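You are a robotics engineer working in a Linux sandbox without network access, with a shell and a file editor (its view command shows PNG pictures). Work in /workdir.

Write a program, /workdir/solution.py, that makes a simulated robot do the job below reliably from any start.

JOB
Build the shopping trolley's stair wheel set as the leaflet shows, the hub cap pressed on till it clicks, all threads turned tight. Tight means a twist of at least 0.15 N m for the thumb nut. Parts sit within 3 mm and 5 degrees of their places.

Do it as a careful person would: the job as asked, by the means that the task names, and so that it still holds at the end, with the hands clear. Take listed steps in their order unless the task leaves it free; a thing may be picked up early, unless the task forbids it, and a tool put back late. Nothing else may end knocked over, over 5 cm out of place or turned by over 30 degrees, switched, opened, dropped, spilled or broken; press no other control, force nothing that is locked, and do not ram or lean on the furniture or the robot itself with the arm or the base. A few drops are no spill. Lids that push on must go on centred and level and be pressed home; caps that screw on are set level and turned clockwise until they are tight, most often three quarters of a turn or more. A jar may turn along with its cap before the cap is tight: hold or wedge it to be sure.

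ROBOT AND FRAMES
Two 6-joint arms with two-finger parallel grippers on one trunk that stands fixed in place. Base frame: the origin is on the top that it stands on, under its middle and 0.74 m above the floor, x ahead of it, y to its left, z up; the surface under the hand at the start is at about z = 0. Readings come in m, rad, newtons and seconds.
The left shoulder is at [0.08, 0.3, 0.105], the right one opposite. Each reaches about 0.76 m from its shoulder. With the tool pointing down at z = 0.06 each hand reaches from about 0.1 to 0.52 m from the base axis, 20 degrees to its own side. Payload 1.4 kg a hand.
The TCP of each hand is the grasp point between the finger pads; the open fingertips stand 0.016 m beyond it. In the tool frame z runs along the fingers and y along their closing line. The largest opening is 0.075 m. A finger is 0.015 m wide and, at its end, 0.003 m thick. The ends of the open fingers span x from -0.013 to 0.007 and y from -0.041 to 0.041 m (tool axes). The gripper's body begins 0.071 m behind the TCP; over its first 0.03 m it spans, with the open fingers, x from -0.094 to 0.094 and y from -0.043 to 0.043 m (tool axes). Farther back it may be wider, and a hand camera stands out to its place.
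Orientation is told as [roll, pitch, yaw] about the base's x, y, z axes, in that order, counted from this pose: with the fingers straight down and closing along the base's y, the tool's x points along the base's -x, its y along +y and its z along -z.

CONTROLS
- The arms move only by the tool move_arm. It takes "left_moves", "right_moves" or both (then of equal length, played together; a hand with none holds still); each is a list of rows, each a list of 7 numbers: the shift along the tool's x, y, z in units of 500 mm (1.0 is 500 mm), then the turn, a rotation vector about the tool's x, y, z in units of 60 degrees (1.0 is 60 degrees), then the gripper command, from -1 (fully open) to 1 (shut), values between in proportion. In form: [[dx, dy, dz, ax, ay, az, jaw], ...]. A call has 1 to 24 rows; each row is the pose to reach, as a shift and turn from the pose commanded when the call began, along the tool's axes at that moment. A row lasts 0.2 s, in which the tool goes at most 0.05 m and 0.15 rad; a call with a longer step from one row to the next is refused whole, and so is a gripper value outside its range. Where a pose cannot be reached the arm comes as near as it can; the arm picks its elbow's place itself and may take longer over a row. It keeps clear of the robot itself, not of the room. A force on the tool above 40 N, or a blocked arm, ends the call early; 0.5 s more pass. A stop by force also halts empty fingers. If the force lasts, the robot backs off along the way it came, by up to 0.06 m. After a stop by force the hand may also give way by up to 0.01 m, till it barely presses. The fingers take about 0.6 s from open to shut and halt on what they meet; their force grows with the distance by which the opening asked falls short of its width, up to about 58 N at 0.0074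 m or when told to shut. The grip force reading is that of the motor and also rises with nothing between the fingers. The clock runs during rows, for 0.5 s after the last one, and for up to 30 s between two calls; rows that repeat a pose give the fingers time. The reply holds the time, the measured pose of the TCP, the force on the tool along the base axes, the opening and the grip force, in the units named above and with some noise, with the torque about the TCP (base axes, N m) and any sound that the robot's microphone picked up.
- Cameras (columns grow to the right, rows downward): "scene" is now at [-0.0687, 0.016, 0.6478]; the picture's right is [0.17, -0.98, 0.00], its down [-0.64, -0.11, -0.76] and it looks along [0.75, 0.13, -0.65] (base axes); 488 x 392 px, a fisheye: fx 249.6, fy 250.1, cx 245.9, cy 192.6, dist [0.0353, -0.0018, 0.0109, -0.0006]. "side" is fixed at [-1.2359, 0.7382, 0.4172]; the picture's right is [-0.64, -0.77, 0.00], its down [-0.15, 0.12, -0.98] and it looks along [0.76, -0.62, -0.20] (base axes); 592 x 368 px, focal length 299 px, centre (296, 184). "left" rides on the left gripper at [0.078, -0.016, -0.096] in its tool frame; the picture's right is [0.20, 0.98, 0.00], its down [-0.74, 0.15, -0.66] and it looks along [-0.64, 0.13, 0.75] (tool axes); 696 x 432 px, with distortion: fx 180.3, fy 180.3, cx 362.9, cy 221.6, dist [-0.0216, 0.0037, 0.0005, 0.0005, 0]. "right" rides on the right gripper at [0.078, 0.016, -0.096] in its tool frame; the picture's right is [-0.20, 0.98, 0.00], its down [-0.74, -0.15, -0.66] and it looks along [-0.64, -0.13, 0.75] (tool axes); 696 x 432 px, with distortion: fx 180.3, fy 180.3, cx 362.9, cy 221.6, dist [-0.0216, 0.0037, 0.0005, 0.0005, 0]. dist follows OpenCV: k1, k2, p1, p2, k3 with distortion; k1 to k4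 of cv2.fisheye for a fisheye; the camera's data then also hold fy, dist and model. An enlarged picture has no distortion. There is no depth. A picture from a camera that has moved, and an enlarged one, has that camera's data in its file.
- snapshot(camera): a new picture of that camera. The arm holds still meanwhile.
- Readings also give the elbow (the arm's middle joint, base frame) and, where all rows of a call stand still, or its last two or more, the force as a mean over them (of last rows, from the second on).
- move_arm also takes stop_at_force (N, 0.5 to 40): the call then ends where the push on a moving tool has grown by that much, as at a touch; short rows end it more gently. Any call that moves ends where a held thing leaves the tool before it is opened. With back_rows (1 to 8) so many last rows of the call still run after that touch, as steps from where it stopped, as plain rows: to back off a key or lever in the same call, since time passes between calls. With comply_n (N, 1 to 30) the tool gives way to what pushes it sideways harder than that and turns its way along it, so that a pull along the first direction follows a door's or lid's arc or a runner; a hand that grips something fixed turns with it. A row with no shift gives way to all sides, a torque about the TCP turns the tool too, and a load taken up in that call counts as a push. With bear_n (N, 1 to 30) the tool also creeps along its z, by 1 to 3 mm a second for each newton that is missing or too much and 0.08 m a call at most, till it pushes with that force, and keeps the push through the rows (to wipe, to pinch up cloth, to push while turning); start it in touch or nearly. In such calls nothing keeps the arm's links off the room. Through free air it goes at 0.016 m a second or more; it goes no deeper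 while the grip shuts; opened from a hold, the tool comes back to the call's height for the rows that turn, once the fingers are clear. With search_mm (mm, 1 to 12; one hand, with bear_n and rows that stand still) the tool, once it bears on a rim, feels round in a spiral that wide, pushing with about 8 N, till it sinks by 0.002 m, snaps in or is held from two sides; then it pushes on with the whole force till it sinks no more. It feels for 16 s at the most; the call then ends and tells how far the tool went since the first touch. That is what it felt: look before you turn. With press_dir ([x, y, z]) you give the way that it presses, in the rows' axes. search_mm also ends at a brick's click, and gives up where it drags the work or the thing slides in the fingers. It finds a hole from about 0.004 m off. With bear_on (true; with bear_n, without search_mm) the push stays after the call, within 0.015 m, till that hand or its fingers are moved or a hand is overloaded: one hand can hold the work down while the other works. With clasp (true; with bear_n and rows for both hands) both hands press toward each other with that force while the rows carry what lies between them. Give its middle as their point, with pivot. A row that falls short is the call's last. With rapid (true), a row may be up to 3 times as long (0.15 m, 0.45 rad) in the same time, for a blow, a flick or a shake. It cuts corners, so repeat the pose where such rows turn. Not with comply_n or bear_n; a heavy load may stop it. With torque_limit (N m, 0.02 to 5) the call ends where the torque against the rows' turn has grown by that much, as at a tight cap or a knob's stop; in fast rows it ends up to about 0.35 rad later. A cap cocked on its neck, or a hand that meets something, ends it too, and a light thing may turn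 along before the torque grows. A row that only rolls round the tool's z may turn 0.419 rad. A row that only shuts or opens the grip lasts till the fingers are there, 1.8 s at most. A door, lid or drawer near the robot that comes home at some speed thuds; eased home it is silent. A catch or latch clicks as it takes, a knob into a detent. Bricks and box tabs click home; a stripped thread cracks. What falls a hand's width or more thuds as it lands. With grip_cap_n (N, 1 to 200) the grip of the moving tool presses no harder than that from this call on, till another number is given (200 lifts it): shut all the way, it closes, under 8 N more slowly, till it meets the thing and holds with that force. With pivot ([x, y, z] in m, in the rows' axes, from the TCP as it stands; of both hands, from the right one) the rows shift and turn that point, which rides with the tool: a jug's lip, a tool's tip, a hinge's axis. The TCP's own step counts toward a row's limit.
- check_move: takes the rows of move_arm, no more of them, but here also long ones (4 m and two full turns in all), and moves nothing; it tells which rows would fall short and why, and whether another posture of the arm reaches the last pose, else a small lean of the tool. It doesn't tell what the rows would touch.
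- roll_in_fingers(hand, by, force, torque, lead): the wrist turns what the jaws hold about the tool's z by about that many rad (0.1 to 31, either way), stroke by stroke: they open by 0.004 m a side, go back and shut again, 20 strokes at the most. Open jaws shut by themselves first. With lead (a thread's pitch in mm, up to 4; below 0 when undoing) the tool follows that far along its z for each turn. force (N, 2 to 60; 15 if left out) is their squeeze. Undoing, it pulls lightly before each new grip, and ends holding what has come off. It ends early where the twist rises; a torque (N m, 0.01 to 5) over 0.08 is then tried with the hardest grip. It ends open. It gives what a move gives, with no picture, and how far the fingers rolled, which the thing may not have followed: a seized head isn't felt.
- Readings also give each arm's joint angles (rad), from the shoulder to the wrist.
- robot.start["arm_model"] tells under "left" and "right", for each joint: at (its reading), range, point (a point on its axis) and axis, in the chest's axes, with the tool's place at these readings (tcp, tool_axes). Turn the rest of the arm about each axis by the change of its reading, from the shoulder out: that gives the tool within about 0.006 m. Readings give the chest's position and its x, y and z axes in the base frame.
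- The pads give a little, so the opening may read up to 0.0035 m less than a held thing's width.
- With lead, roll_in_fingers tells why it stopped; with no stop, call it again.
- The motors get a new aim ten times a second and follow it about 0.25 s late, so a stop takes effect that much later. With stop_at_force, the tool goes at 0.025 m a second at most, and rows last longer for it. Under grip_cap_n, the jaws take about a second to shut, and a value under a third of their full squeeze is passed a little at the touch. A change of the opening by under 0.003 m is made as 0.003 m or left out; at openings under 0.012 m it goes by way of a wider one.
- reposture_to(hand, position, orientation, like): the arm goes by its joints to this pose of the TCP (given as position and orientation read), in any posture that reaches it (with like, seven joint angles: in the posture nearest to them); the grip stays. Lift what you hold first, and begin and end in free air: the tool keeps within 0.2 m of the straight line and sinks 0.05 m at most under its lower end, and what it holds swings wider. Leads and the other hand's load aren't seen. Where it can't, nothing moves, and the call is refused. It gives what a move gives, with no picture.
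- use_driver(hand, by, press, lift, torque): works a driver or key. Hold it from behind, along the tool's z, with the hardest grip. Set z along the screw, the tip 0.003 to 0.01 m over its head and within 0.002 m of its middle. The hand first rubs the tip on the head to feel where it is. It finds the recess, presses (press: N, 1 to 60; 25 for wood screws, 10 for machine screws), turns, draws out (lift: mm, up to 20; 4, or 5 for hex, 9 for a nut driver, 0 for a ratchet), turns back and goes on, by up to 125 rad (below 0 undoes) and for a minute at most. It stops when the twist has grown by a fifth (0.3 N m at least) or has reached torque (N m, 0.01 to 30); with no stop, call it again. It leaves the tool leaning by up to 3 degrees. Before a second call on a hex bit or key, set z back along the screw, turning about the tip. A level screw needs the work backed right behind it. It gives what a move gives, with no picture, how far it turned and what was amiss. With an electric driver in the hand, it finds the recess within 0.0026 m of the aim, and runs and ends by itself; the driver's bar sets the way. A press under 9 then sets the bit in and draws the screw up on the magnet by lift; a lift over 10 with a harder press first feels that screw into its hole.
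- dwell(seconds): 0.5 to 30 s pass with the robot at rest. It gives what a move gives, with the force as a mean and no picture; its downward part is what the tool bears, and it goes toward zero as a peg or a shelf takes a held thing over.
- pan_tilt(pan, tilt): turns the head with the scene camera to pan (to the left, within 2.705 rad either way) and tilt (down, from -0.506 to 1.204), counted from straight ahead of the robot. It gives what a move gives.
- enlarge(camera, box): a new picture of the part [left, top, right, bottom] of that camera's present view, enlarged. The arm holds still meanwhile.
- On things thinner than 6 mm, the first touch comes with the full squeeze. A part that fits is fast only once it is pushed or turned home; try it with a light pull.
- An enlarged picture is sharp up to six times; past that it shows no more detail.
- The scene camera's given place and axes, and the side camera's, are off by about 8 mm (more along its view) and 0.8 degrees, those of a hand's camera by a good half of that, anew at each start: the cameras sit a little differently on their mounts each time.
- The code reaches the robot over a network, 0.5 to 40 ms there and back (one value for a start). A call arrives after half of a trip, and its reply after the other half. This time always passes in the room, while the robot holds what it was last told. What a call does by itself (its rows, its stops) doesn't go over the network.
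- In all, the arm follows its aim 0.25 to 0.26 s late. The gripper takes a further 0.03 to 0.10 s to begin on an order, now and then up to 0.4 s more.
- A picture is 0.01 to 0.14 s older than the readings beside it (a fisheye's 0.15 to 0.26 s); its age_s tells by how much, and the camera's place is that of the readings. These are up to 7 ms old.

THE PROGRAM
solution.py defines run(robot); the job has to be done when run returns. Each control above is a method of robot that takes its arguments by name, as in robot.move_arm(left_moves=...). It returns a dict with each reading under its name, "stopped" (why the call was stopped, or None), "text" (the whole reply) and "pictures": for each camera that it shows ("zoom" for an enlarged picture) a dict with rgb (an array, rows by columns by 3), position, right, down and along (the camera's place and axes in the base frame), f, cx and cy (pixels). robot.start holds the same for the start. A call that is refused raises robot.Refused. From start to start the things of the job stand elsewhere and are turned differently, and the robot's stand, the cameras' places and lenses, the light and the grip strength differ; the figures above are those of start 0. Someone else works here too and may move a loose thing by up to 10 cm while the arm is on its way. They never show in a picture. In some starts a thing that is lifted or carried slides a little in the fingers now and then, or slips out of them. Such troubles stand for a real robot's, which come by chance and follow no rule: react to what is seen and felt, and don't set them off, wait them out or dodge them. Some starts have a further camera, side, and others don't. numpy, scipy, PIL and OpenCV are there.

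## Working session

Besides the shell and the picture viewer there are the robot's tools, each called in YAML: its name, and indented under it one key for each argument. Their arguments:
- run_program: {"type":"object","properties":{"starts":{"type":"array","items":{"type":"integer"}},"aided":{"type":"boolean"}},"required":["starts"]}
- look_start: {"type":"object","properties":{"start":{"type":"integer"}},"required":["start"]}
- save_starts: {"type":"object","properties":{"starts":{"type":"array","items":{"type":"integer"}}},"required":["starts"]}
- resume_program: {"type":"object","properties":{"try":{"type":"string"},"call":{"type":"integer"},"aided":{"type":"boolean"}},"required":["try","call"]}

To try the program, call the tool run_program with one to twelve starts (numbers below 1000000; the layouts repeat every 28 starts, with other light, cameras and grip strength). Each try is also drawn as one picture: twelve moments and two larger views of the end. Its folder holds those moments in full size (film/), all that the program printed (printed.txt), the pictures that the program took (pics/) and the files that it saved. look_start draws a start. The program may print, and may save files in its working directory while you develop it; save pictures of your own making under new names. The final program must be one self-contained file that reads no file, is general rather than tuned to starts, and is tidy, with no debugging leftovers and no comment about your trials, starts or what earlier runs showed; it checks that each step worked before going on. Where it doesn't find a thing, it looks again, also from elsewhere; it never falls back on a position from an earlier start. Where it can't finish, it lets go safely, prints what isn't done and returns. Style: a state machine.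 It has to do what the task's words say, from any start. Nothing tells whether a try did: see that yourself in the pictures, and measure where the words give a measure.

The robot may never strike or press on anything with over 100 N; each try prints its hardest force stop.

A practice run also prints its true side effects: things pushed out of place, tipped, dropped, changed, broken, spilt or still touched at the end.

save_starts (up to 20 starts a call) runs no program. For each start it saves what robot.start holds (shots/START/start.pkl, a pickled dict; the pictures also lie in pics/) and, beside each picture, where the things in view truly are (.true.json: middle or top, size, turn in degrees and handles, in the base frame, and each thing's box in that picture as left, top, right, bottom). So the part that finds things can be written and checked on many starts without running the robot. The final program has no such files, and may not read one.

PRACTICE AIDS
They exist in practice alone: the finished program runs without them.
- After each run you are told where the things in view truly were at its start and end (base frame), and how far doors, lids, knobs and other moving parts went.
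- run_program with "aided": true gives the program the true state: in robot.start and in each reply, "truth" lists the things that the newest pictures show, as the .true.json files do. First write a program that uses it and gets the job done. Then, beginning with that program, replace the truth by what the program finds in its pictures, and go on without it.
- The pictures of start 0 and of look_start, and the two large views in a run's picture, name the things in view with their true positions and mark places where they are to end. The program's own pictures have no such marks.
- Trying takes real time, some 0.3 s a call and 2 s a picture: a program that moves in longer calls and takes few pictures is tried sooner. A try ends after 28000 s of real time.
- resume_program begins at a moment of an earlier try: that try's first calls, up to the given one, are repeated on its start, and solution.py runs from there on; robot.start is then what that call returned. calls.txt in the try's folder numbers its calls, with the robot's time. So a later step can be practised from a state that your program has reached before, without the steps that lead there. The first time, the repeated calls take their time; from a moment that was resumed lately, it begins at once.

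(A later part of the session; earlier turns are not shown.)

```bash
cd /workdir && wc -l src/* tools/*
```

```text
    97 src/10_head.py
   181 src/20_shapes.py
    84 src/25_things.py
   165 src/30_vision.py
    77 src/35_search.py
   346 src/40_arm.py
   252 src/60_bench.py
   508 src/70_job.py
     3 tools/brief.sh
    15 tools/build.py
    15 tools/cal0.py
    49 tools/devbase.py
   106 tools/devtail.py
    27 tools/dv.py
    15 tools/fing.py
   122 tools/geo.py
    43 tools/kin.py
    25 tools/layouts.py
    27 tools/ld.py
     3 tools/lg.sh
    14 tools/mont.py
     6 tools/sub.py
    12 tools/tiles.py
    39 tools/tune.py
    17 tools/x_truth.py
  2248 total
```

```bash
cd /workdir && cat src/10_head.py src/20_shapes.py src/25_things.py
```

```text
"""Builds the shopping trolley's stair wheel set.

Order of the leaflet: spacer tube, three bushes, three wheels, outer plate, three thumb nuts and
the hub cap, all onto the axle plate, which stays where it lies.

The head camera finds the parts. A hand's camera then calibrates its arm on them and measures, by
fitting edge models, both the part in the fingers and the place that it goes to.

Lengths are in mm and angles in rad. A frame is a 4 x 4 matrix.
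"""
from collections import namedtuple
from dataclasses import dataclass, field
from itertools import product

import cv2
import numpy as np
from numpy.linalg import inv, norm
from scipy.ndimage import gaussian_filter1d, maximum_filter
from scipy.optimize import least_squares
from scipy.spatial import KDTree
from scipy.spatial.transform import Rotation

DEG = np.pi / 180
THIRD = 2 * np.pi / 3


class Trouble(Exception):
    """A step did not work out."""


# ---------------------------------------------------------------------------------------------
# Frames
# ---------------------------------------------------------------------------------------------

def frame(shift=(0, 0, 0), spin=(0, 0, 0)):
    """The frame, or stack of frames, with this shift and this rotation vector."""
    shift, spin = np.broadcast_arrays(np.array(shift, float), np.array(spin, float))
    result = np.tile(np.eye(4), shift.shape[:-1] + (1, 1))
    result[..., :3, :3] = Rotation.from_rotvec(spin.copy()).as_matrix()
    result[..., :3, 3] = shift
    return result


def offset(step):
    """The frame of six numbers: shift and rotation vector."""
    step = np.asarray(step, float)
    return frame(step[..., :3], step[..., 3:])


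def offset_of(pose):
    return np.r_[pose[:3, 3], Rotation.from_matrix(pose[:3, :3]).as_rotvec()]


def carry(pose, points):
    """Points, given in a frame, in that frame's parent."""
    return np.asarray(points, float) @ pose[:3, :3].T + pose[:3, 3]


def raised(pose, height):
    return frame((0, 0, height)) @ pose


def between(start, end, share):
    """The frame that lies this share of the straight way from start to end."""
    return start @ offset(share * offset_of(inv(start) @ end))


def heading(vector):
    return np.arctan2(vector[1], vector[0])


def wrapped(angle, period=2 * np.pi):
    return (angle + period / 2) % period - period / 2


def tilt_of(pose):
    return np.arccos(np.clip(pose[2, 2], -1, 1))


def level(pose, height=0.0):
    """The pose set upright at this height."""
    return frame((pose[0, 3], pose[1, 3], height), (0, 0, heading(pose[:, 0])))


def apart(one, other):
    """The distance of two frames, seen from above."""
    return norm(one[:2, 3] - other[:2, 3])


FINGERS_DOWN = frame(spin=(0, np.pi, 0))


def tool_pose(place, yaw, lean=0.0):
    """The tool pointing down, its camera looking toward yaw, its fingers leaning that way."""
    return frame(place, (0, 0, yaw)) @ frame(spin=(0, -lean, 0)) @ FINGERS_DOWN


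# ---------------------------------------------------------------------------------------------
# Shapes. Each tells its edges as seen from an eye, and which points lie inside it.
# A body is a list of (shape, frame).
# ---------------------------------------------------------------------------------------------

def ring(radius, height, count=None):
    """Points and tangents of a level circle."""
    count = count or int(np.clip(3 * radius, 16, 64))
    angle = (np.arange(count) + 0.3) * 2 * np.pi / count
    cos, sin, zero = np.cos(angle), np.sin(angle), 0 * angle
    return np.c_[radius * cos, radius * sin, zero + height], np.c_[-sin, cos, zero]


def line(start, end, count, margin=0.08):
    """Points and tangents of a straight edge."""
    start, way = np.array(start, float), np.subtract(end, start)
    share = np.linspace(margin, 1 - margin, count)[:, None]
    return start + share * way, np.tile(way / norm(way), (count, 1))


def joined(pieces):
    return tuple(np.concatenate(column) for column in zip(*pieces))


class Lathe:
    """A round shape: its profile and its sharp rings as (radius, height), its wall as
    (radius, from, to)."""

    def __init__(self, profile, bore=0.0, rings=(), wall=None):
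        self.radii, self.heights = np.array(profile, float).T
        self.bore, self.rings, self.wall = bore, rings, wall
        self.radius, self.height = self.radii.max(), self.heights[-1]

    def edges(self, eye):
        pieces = [ring(*one) for one in self.rings]
        if self.wall and norm(eye[:2]) > 3 * self.wall[0]:
            radius, low, high = self.wall
            for side in (-1, 1):
                angle = heading(eye) + side * np.arccos(radius / norm(eye[:2]))
                x, y = radius * np.cos(angle), radius * np.sin(angle)
                pieces.append(line((x, y, low), (x, y, high), int(4 + (high - low) / 4)))
        return joined(pieces)

    def holds(self, points, margin):
        radius, height = np.hypot(points[..., 0], points[..., 1]), points[..., 2]
        return ((height > self.heights[0] - margin) & (height < self.height + margin)
                & (radius < np.interp(height, self.heights, self.radii) + margin)
                & (radius > (self.bore - margin if self.bore else -1)))


class Star:
    """The three-armed plate."""
    arm, tip, waist, height = 60.0, 13.85, 26.05, 7.0
    radius = arm + tip

    def __init__(self, hole=None):
        self.hole = hole
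        corner = self.waist * np.array([np.cos(THIRD / 2), np.sin(THIRD / 2), 0])
        to_corner = corner - (self.arm, 0, 0)
        self.slant = heading(to_corner) - np.arccos(self.tip / norm(to_corner))
        angle = np.linspace(0.05, 1, 10) * self.slant
        outward = np.c_[np.cos(angle), np.sin(angle), 0 * angle]
        arc = (self.arm, 0, 0) + self.tip * outward
        half = joined([(arc, np.cross((0, 0, 1), outward)), line(arc[-1], corner, 20, 0.05)])
        whole = joined([half, (half[0] * (1, -1, 1), half[1] * (-1, 1, 1))])
        self.outline = joined([[carry(frame(spin=(0, 0, k * THIRD)), column) for column in whole]
                               for k in range(3)])

    def edges(self, eye):
        points, tangents = self.outline
        faces_eye = (np.cross(tangents, (0, 0, 1)) * (eye - points)).sum(1) > 0
        pieces = [(points + np.outer(np.where(faces_eye, 1.0, 6.0), (0, 0, 1)), tangents)]
        if self.hole:
            points, tangents = ring(self.hole, self.height - 0.3)
            pieces += [(carry(axle, points), tangents) for axle in AXLES]
        return joined(pieces)

    def holds(self, points, margin):
        radius = np.hypot(points[..., 0], points[..., 1])
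        angle = np.abs(wrapped(np.arctan2(points[..., 1], points[..., 0]), THIRD))
        x, y = radius * np.cos(angle) - self.arm, radius * np.sin(angle)
        from_axle = np.hypot(x, y)
        out = np.where(np.arctan2(y, x) < self.slant, from_axle,
                       x * np.cos(self.slant) + y * np.sin(self.slant))
        inside = (out < self.tip + margin) & (np.abs(points[..., 2] - 3.5) < 2.9 + margin)
        return inside & (from_axle > self.hole - margin) if self.hole else inside


class Fingers:
    """The two fingers at one opening, in the tool's frame."""
    tip = 15.0
    front = 7.0
    back_z, back_x = (-60, -26.6, -12.6, 3.4, 14.3), (-62, -41.2, -29.6, -16.0, -3.6)
    outer_z, outer_y = (-60, -39.6, -12.2, 15.0), (27.5, 19.0, 7.66, 2.83)
    radius, height = 100.0, 0.0

    def __init__(self, opening):
        self.half = opening / 2

    def pad(self, z):
        return self.half - 0.19 + 0.042 * (self.tip - z)

    def edges(self, eye):
        pieces = []
        for side in (-1, 1):
            outer = [(self.front, side * (self.half + y), z)
                     for y, z in zip(self.outer_y[1:], self.outer_z[1:])]
            back = [(x, side * self.pad(z), z) for x, z in zip(self.back_x[1:], self.back_z[1:])]
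            pieces += [line(a, b, 14) for a, b in zip(outer, outer[1:])]
            pieces += [line(a, b, 8, 0.12) for a, b in zip(back, back[1:])]
            pieces.append(line((self.front, side * (self.half + 0.8), self.tip),
                               (self.front, side * (self.half + 2.1), self.tip), 4))
        return joined(pieces)

    def holds(self, points, margin):
        x, y, z = points[..., 0], np.abs(points[..., 1]), points[..., 2]
        fingers = ((z < self.tip + margin) & (x < self.front + margin)
                   & (x > np.interp(z, self.back_z, self.back_x) - margin)
                   & (y > self.pad(z) - margin)
                   & (y < self.half + np.interp(z, self.outer_z, self.outer_y) + margin))
        return fingers | ((z < -52) & (x < 12) & (x > -75) & (y < 65))

    def hull(self):
        """Points on the fingers and on the underside of the gripper's body."""
        fingers = [(x, side * (self.half + y), z)
                   for z in (15, 8, 0, -10, -20, -32, -45, -60) for side in (-1, 1)
                   for x in np.linspace(np.interp(z, self.back_z, self.back_x), self.front, 5)
                   for y in (0, np.interp(z, self.outer_z, self.outer_y))]
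        return np.array(fingers + list(product(np.linspace(-94, 94, 18), np.linspace(-43, 43, 9),
                                               [-71])))


HOME = np.eye(4)
AXLES = [frame((Star.arm * np.cos(k * THIRD), Star.arm * np.sin(k * THIRD), 0)) for k in range(3)]

PIN = Lathe([(4, 7), (4, 62), (2.9, 64)], rings=[(2.9, 64), (4.05, 55.7)], wall=(3.95, 9, 62))
SPIGOT = Lathe([(7.9, 7), (7.9, 18.6)], 4.6, [(7.9, 18.2), (4.6, 18.5)])
BOSS = Lathe([(13, 7), (13, 18.4)], 4.5, [(13.05, 17.9), (4.55, 18.1)])
SPACER = Lathe([(12, 0), (12, 42)], 8.5, [(12, 0.3), (12, 41.4), (8.5, 41)], (12, 1, 41))
BUSH = Lathe([(6.75, 0), (6.75, 42)], 4.4, [(6.75, 0.3), (6.55, 41.7), (4.4, 40.9)], (6.75, 1, 41))
WHEEL = Lathe([(13, 0), (13, 10.6), (34, 10.7), (38, 17), (38, 23), (34, 28.9), (13, 29), (13, 40)],
              7.5, [(30.7, 29.3), (26.8, 29.3), (13, 39.6), (7.5, 39.2)], (13, 31, 39))
NUT = Lathe([(10.9, 0), (10.9, 3), (13, 4), (13, 14.5), (11, 17)], rings=[(10.9, 0.5), (11, 17)])
CAP = Lathe([(17, 0), (17, 13.1), (14.2, 16.5)], rings=[(17, 0.2), (17, 13.1), (14.2, 16.5)],
            wall=(17, 1, 12))
PEG = Lathe([(27, 0), (27, 11.5), (7, 11.6), (7, 24)])     # with its share of the peg board


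def placed(body, pose):
    return [(shape, pose @ place) for shape, place in body]


def inside(body, points, margin):
    """Which of the points lie in the body, grown by the margin."""
    result = np.zeros(points.shape[:-1], bool)
    for shape, place in body:
        local = carry(inv(place), points)
        near = (local ** 2).sum(-1) < (np.hypot(shape.radius, shape.height) + 2 * abs(margin)) ** 2
        result[near] |= shape.holds(local[near], margin)
    return result


def in_sight(points, eye, body, hiders):
    """Which points of a body are hidden neither by itself nor by the hiders."""
    distance = norm(eye - points, axis=1, keepdims=True)
    steps = np.minimum(np.r_[np.arange(1, 12, 1.0), np.arange(12, 200, 2.5)], distance)
    rays = points[:, None] + ((eye - points) / distance)[:, None] * steps[..., None]
    return ~(inside(body, rays, -0.4) | inside(hiders, rays, 0.8)).any(1)


def visible_edges(body, eye, hiders=()):
    """Points and tangents of those edges of a body that the eye sees."""
    pieces = []
    for shape, place in body:
        points, tangents = shape.edges(carry(inv(place), eye))
        pieces.append((carry(place, points), tangents @ place[:3, :3].T))
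    points, tangents = joined(pieces)
    seen = in_sight(points, eye, body, hiders)
    return points[seen], tangents[seen]


# ---------------------------------------------------------------------------------------------
# The parts of the kit
# ---------------------------------------------------------------------------------------------

# Colours against the table's, as logarithms: lightness, red to green and blue to green; then how
# far each may differ.
BARE = (-0.2, 0.0, 0.0), (0.5, 0.06, 0.06)
BLACK = (-1.08, 0.15, -0.1), (0.35, 0.14, 0.14)
DARK = (-0.75, 0.13, -0.08), (0.7, 0.07, 0.08)
GREY = (0.12, 0.12, -0.07), (0.4, 0.06, 0.06)
WHITE = (0.2, 0.15, -0.11), (0.5, 0.08, 0.08)
RED = (-0.79, 0.89, -0.02), (0.5, 0.25, 0.25)
BRASS = (-0.66, 0.49, -0.97), (0.5, 0.22, 0.3)


@dataclass(eq=False)
class Kind:
    """A sort of part. Its own frame lies in the middle of its foot."""
    name: str
    colour: tuple
    body: list
    seats: list         # where such parts belong, in the axle plate's frame
    entry: float = 0.0  # the height at which the foot meets what it is put on
    width: float = 0.0  # where the fingers take it
    tips: float = 0.0   # the height of the fingertips above its foot then
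    stand: float = 0.0  # the height of its foot as the kit is laid out
    round: bool = True

    @property
    def height(self):
        return max(place[2, 3] + shape.height for shape, place in self.body)

    @property
    def radius(self):
        return self.body[0][0].radius


def on_pins(height):
    return [raised(axle, height) for axle in AXLES]


AXLE_PLATE = Kind("axle plate", BLACK,
                  [(Star(), HOME), (SPIGOT, HOME)] + [(PIN, axle) for axle in AXLES], [HOME],
                  width=16, tips=9, round=False)
SPACER_TUBE = Kind("spacer tube", WHITE, [(SPACER, HOME)], [raised(HOME, 7)], 19, 24, 24, stand=12)
BRASS_BUSH = Kind("brass bush", BRASS, [(BUSH, HOME)], on_pins(7), 64, 13.5, 26, stand=12)
TROLLEY_WHEEL = Kind("wheel", DARK, [(WHEEL, HOME)], on_pins(7), 49, 26, 31.5)
OUTER_PLATE = Kind("outer plate", RED, [(Star(4.4), HOME), (BOSS, HOME)], [raised(HOME, 49)], 64,
                   26, 9, round=False)
THUMB_NUT = Kind("thumb nut", BLACK, [(NUT, HOME)], on_pins(56), 64, 26, 5.5)
HUB_CAP = Kind("hub cap", GREY, [(CAP, HOME)], [raised(HOME, 56)], 68, 34, 3.5)
LEAFLET = [AXLE_PLATE, SPACER_TUBE, BRASS_BUSH, TROLLEY_WHEEL, OUTER_PLATE, THUMB_NUT, HUB_CAP]


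@dataclass(eq=False)
class Thing:
    """A part at its last known pose. The axle plate carries the parts that were put on it."""
    kind: Kind
    pose: np.ndarray
    carried: list = field(default_factory=list)
    tight: bool = False

    @property
    def body(self):
        return self.kind.body + [piece for part in self.carried for piece in part.placed]

    @property
    def placed(self):
        return placed(self.body, self.pose)


def overlap(one, other):
    """Whether two things stand too near each other to be both real."""
    small, large = sorted((one.kind.radius, other.kind.radius))
    return apart(one.pose, other.pose) < max(25, large + small / 2)


def extent(body):
    """Points that enclose a body."""
    return np.concatenate([carry(place, ring(shape.radius, height, 12)[0])
                           if isinstance(shape, Lathe) else carry(place, shape.outline[0])
                           for shape, place in body for height in (0, shape.height)])
```

```bash
cd /workdir && cat src/30_vision.py src/35_search.py
```

```text
# ---------------------------------------------------------------------------------------------
# Pictures, and fitting a body's edges to them
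# ---------------------------------------------------------------------------------------------

def camera_frame(data):
    """The frame that a picture's data give for its camera."""
    axes = np.array([data["right"], data["down"], data["along"]], float).T
    return frame(1000 * np.array(data["position"]), Rotation.from_matrix(axes).as_rotvec())


class Picture:
    """An enlarged picture, with the best known frame of its camera."""

    def __init__(self, data, camera):
        self.rgb = cv2.GaussianBlur(np.asarray(data["rgb"], np.float32), (0, 0), 0.6)
        self.focal, self.centre = data["f"], np.array([data["cx"], data["cy"]]) - 0.5
        self.size = np.array(self.rgb.shape[1::-1])
        self.camera = camera

    @property
    def eye(self):
        return self.camera[:3, 3]

    def project(self, points):
        local = carry(inv(self.camera), points)
        return local[..., :2] / np.maximum(local[..., 2:], 1e-3) * self.focal + self.centre

    def shows(self, pixels, border=4):
        return ((pixels > border) & (pixels < self.size - 1 - border)).all(-1)

    def scale(self, point):
        """Pixels per mm at a point."""
        return self.focal / max(carry(inv(self.camera), point)[2], 30.0)

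    def normals(self, points, tangents):
        along = self.project(points + 0.05 * tangents) - self.project(points)
        return along[:, ::-1] * (1, -1) / (norm(along, axis=1, keepdims=True) + 1e-9)

    def edge_field(self, blur):
        """Per pixel a complex number: its size tells how clear an edge is there, its angle is
        twice that of the edge's normal."""
        shade = np.log(cv2.GaussianBlur(self.rgb, (0, 0), max(0.5, blur / 3)) + 25)
        slope = (cv2.Sobel(shade, -1, 1, 0) + 1j * cv2.Sobel(shade, -1, 0, 1)) / 8
        field = (slope ** 2).sum(2) / ((np.abs(slope) ** 2).sum(2) + (0.03 / max(1, blur / 2)) ** 2)
        return sum(unit * cv2.GaussianBlur(np.ascontiguousarray(part), (0, 0), blur / 2)
                   for unit, part in ((1, field.real), (1j, field.imag)))

    def nearest_edges(self, pixels, normals, reach):
        """How far along each normal the likeliest edge lies, and a weight for its clearness."""
        steps = np.arange(-reach - 3, reach + 3.01, 0.5)
        across = pixels[:, None] + normals[:, None] * steps[:, None]
        profile = 0
        for aside in (-2, -1, 0, 1, 2):
            spots = (across + aside * (normals[:, ::-1] * (1, -1))[:, None]).astype(np.float32)
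            profile = profile + cv2.remap(self.rgb, spots[..., 0], spots[..., 1], cv2.INTER_LINEAR,
                                          borderMode=cv2.BORDER_REPLICATE) / 5
        slope = 2 * norm(gaussian_filter1d(profile, 1.5, axis=1, order=1), axis=2)
        clear = slope / (profile.mean(2) + 25)
        peak = (slope >= maximum_filter(slope, (1, 3))) & (np.abs(steps) <= reach)
        score = peak * np.minimum(clear, 0.2) * np.exp(-0.5 * (steps / (0.6 * reach)) ** 2)
        rows, best = np.arange(len(pixels)), np.clip(score.argmax(1), 1, len(steps) - 2)
        before, at, after = (slope[rows, best + k] for k in (-1, 0, 1))
        shift = 0.25 * (before - after) / np.minimum(before - 2 * at + after, -1e-6)
        weight = np.clip((clear[rows, best] - 0.012) / 0.03, 0, 1) * (score[rows, best] > 0)
        return steps[best] + np.clip(shift, -0.5, 0.5), weight


Fit = namedtuple("Fit", "pose match count doubt")
Fit.__doc__ = """A body's pose, the share and the number of its edge points that were found in
the pictures, and the covariance of the pose about the pivot."""


def six_of(xy, z, tilt, yaw):
    """Six numbers for a fit, from mm and degrees."""
    return np.array([xy, xy, z, tilt * DEG, tilt * DEG, yaw * DEG])


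def coarse_offsets(picture, edges, pivot, reach, keep):
    """The offsets about the pivot, within reach, that best lay the edges on the picture's."""
    points, tangents = edges
    thin = max(1, len(points) // 150)
    points, tangents = points[::thin], tangents[::thin]
    local = carry(inv(pivot), points)
    scale = picture.scale(points.mean(0))
    travel = np.asarray(reach) * np.r_[1, 1, 1, [norm(local, axis=1).mean()] * 3]
    moving = travel > 0
    step = max(0.6, 1.5 / scale, (np.prod(2 * travel[moving]) / 9000) ** (1 / moving.sum()))
    counts = 2 * np.ceil(travel / step).astype(int) + 1
    grid = np.stack(np.meshgrid(*[np.linspace(-r, r, n) for r, n in zip(reach, counts)],
                                indexing="ij"), -1).reshape(-1, 6)
    moves = pivot @ offset(grid)
    pixels = picture.project(local @ moves[:, :3, :3].transpose(0, 2, 1) + moves[:, None, :3, 3])
    shown = picture.shows(pixels)
    column, row = np.rint(pixels * shown[..., None]).astype(int).transpose(2, 0, 1)
    wanted = (picture.normals(points, tangents) @ (1, -1j)) ** 2
    score = ((picture.edge_field(step * scale)[row, column] * wanted).real * shown).mean(1)
    peaks = np.flatnonzero(score >= maximum_filter(score.reshape(counts), 5).ravel())
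    return grid[peaks[np.argsort(-score[peaks])[:keep]]]


def refine(pictures, edges, pivot, start, spread, reaches=(1.8, 1.2, 0.8, 0.5, 0.4)):
    """Gauss-Newton on the distances of model edges from picture edges. The offset about the pivot
    is drawn toward zero with these standard deviations."""
    step, prior = np.array(start, float), np.diag(1 / np.square(spread))
    for reach_mm in reaches:
        moved = pivot @ offset(step) @ inv(pivot)
        rows = []
        for picture, (points, tangents) in zip(pictures, edges):
            points, tangents = carry(moved, points), tangents @ moved[:3, :3].T
            shown = picture.shows(picture.project(points))
            if not shown.any():
                continue
            points, tangents = points[shown], tangents[shown]
            pixels, normals = picture.project(points), picture.normals(points, tangents)
            scale = picture.scale(points.mean(0))
            reach = max(2.0, reach_mm * scale, 2.2 * reach_mm)
            gap, weight = picture.nearest_edges(pixels, normals, reach)
            push = np.stack([((picture.project(points + 0.01 * axis) - pixels) * normals).sum(1)
                             for axis in pivot[:3, :3].T], 1) / 0.01
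            lever = carry(inv(pivot), points) - step[:3]
            each = np.ones(len(gap))
            rows.append((np.c_[push, np.cross(lever, push)], gap, weight,
                         each * max(0.5, reach / 3.5), each * np.hypot(1, 0.25 * scale),
                         each * max(1.0, 0.2 * scale)))
        if not rows:
            return step, 0.0, 0, inv(prior)
        slope, gap, weight, soft, noise, near = joined(rows)
        change = np.zeros(6)
        for _ in range(6):
            trust = weight / (1 + ((gap - slope @ change) / soft) ** 2) / noise ** 2
            firmness = slope.T @ (slope * trust[:, None]) + prior
            change = np.linalg.solve(firmness, slope.T @ (trust * gap) - prior @ step)
        step += change
    found = (np.abs(gap - slope @ change) < near) & (weight > 0.3)
    return step, found.mean(), found.sum(), inv(firmness)


def fit(pictures, body, guess, spread, reach=None, pivot=None, hiders=()):
    """Fits a body to pictures. Spread (how sure the guess is) and reach (how far to search) are
    six numbers each: shifts and turns about the pivot, which is the guess unless given."""
    pivot = guess if pivot is None else pivot

    def pose_at(step):
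        return pivot @ offset(step) @ inv(pivot) @ guess

    def edges_at(step):
        back = guess @ inv(pose_at(step))
        points, tangents = visible_edges(placed(body, pose_at(step)), pictures[0].eye, hiders)
        return carry(back, points), tangents @ back[:3, :3].T

    starts = [np.zeros(6)]
    edges = edges_at(starts[0])
    if len(edges[0]) < 10:
        return Fit(guess, 0.0, 0, np.diag(np.square(spread)))
    if reach is not None:
        starts += list(coarse_offsets(pictures[0], edges, pivot, reach, 3))
    trials = [refine(pictures, [edges] * len(pictures), pivot, start, spread) for start in starts]
    trials.append(refine(pictures, [edges] * len(pictures), pivot, starts[0], spread,
                         (4, 3, 2, 1.2, 0.8, 0.5, 0.4)))
    step = max(trials, key=lambda trial: trial[2])[0]
    step, match, count, doubt = refine(pictures, [edges_at(step)] * len(pictures), pivot, step,
                                       spread)
    return Fit(pose_at(step), match, count, doubt)


# ---------------------------------------------------------------------------------------------
# Finding parts anywhere on the table: by colour and size first, then by their edges
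# ---------------------------------------------------------------------------------------------

CELL = 3.0


def cells(xs, ys):
    return np.stack(np.meshgrid(xs, ys, [0.0], indexing="ij"), -1)[:, :, 0]


TABLE = cells(np.arange(0, 640, CELL), np.arange(-750, 750, CELL))


def plan_view(picture, height):
    """The picture's shades laid on a level plane over the table, and which cells it shows."""
    pixels = picture.project(TABLE + (0, 0, height)).astype(np.float32)
    shade = np.log(cv2.GaussianBlur(picture.rgb, (0, 0), 1.0) + 6)
    return cv2.remap(shade, pixels, None, cv2.INTER_LINEAR), picture.shows(pixels)


def likeness(shade, colour):
    """How much shades, counted from the table's, are like a colour: from 0 to 1."""
    red, green, blue = np.moveaxis(shade, -1, 0)
    tint = np.stack([(red + green + blue) / 3, red - green, blue - green], -1)
    return np.exp(-0.5 * np.square((tint - colour[0]) / colour[1]).sum(-1))


def stencils(kind, yaw):
    """Two filters that take the mean: over the part, and over a band around it."""
    count = int(kind.radius / CELL) + 7
    span = np.arange(-count, count + 1) * CELL
    points = carry(frame((0, 0, 3.5), (0, 0, -yaw)), cells(span, span))
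    within, near, far = (norm(points[..., :2], axis=2) < kind.radius + more if kind.round
                         else kind.body[0][0].holds(points, more) for more in (-1, 7, 16))
    return within / within.sum(), (far & ~near) / (far & ~near).sum()


def hunches(picture, kind, table):
    """Poses at which the picture shows a patch of this kind's colour and size with bare table
    round it, each with a mark from 0 to 1."""
    shade, shown = plan_view(picture, kind.stand + 0.6 * kind.body[0][0].height)
    alike, bare = (likeness(shade - table, colour) * shown for colour in (kind.colour, BARE))
    yaws = [0.0] if kind.round else np.arange(10) * THIRD / 10
    answers = np.array([cv2.filter2D(alike, -1, np.subtract(*stencils(kind, yaw))) for yaw in yaws])
    ground = cv2.filter2D(bare, -1, stencils(kind, 0)[1]) if not kind.stand else 1.0
    marks = answers.max(0) * np.minimum(4 * ground, 1)
    peaks = map(tuple, np.argwhere((marks >= maximum_filter(marks, 9)) & (marks > 0.15)))
    return [(frame(TABLE[cell] + (0, 0, kind.stand), (0, 0, yaws[answers[(..., *cell)].argmax()])),
             marks[cell]) for cell in sorted(peaks, key=lambda cell: -marks[cell])[:12]]


def along_sight(pose, eye, height):
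    """The upright pose at this height that lies on the same line of sight."""
    ray = pose[:3, 3] - eye
    return level(frame(ray * (height - pose[2, 3]) / ray[2]) @ pose, height)


def detect(pictures, kinds):
    """The things of these kinds that pictures of one camera seem to show: the large kinds first,
    and of each the likeliest first."""
    views = [plan_view(picture, 0) for picture in pictures]
    table = np.median(np.concatenate([shade[shown & (np.abs(TABLE[..., 0] - 270) < 200)]
                                      for shade, shown in views]), axis=0)
    leads = []
    for picture, kind in product(pictures, kinds):
        turn = 0 if kind.round else 9
        for pose, mark in hunches(picture, kind, table):
            if picture.shows(picture.project(carry(pose, (0, 0, kind.height / 2))), 20):
                found = fit([picture], kind.body, pose, six_of(15, 12, 1, turn + 0.01),
                            six_of(12, 0, 0, turn))
                if found.match > 0.5 and found.match + mark > 1.05:
                    leads.append((-kind.radius, -found.match - mark,
                                  Thing(kind, along_sight(found.pose, picture.eye, kind.stand))))
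    return [lead[2] for lead in sorted(leads, key=lambda lead: lead[:2])]
```

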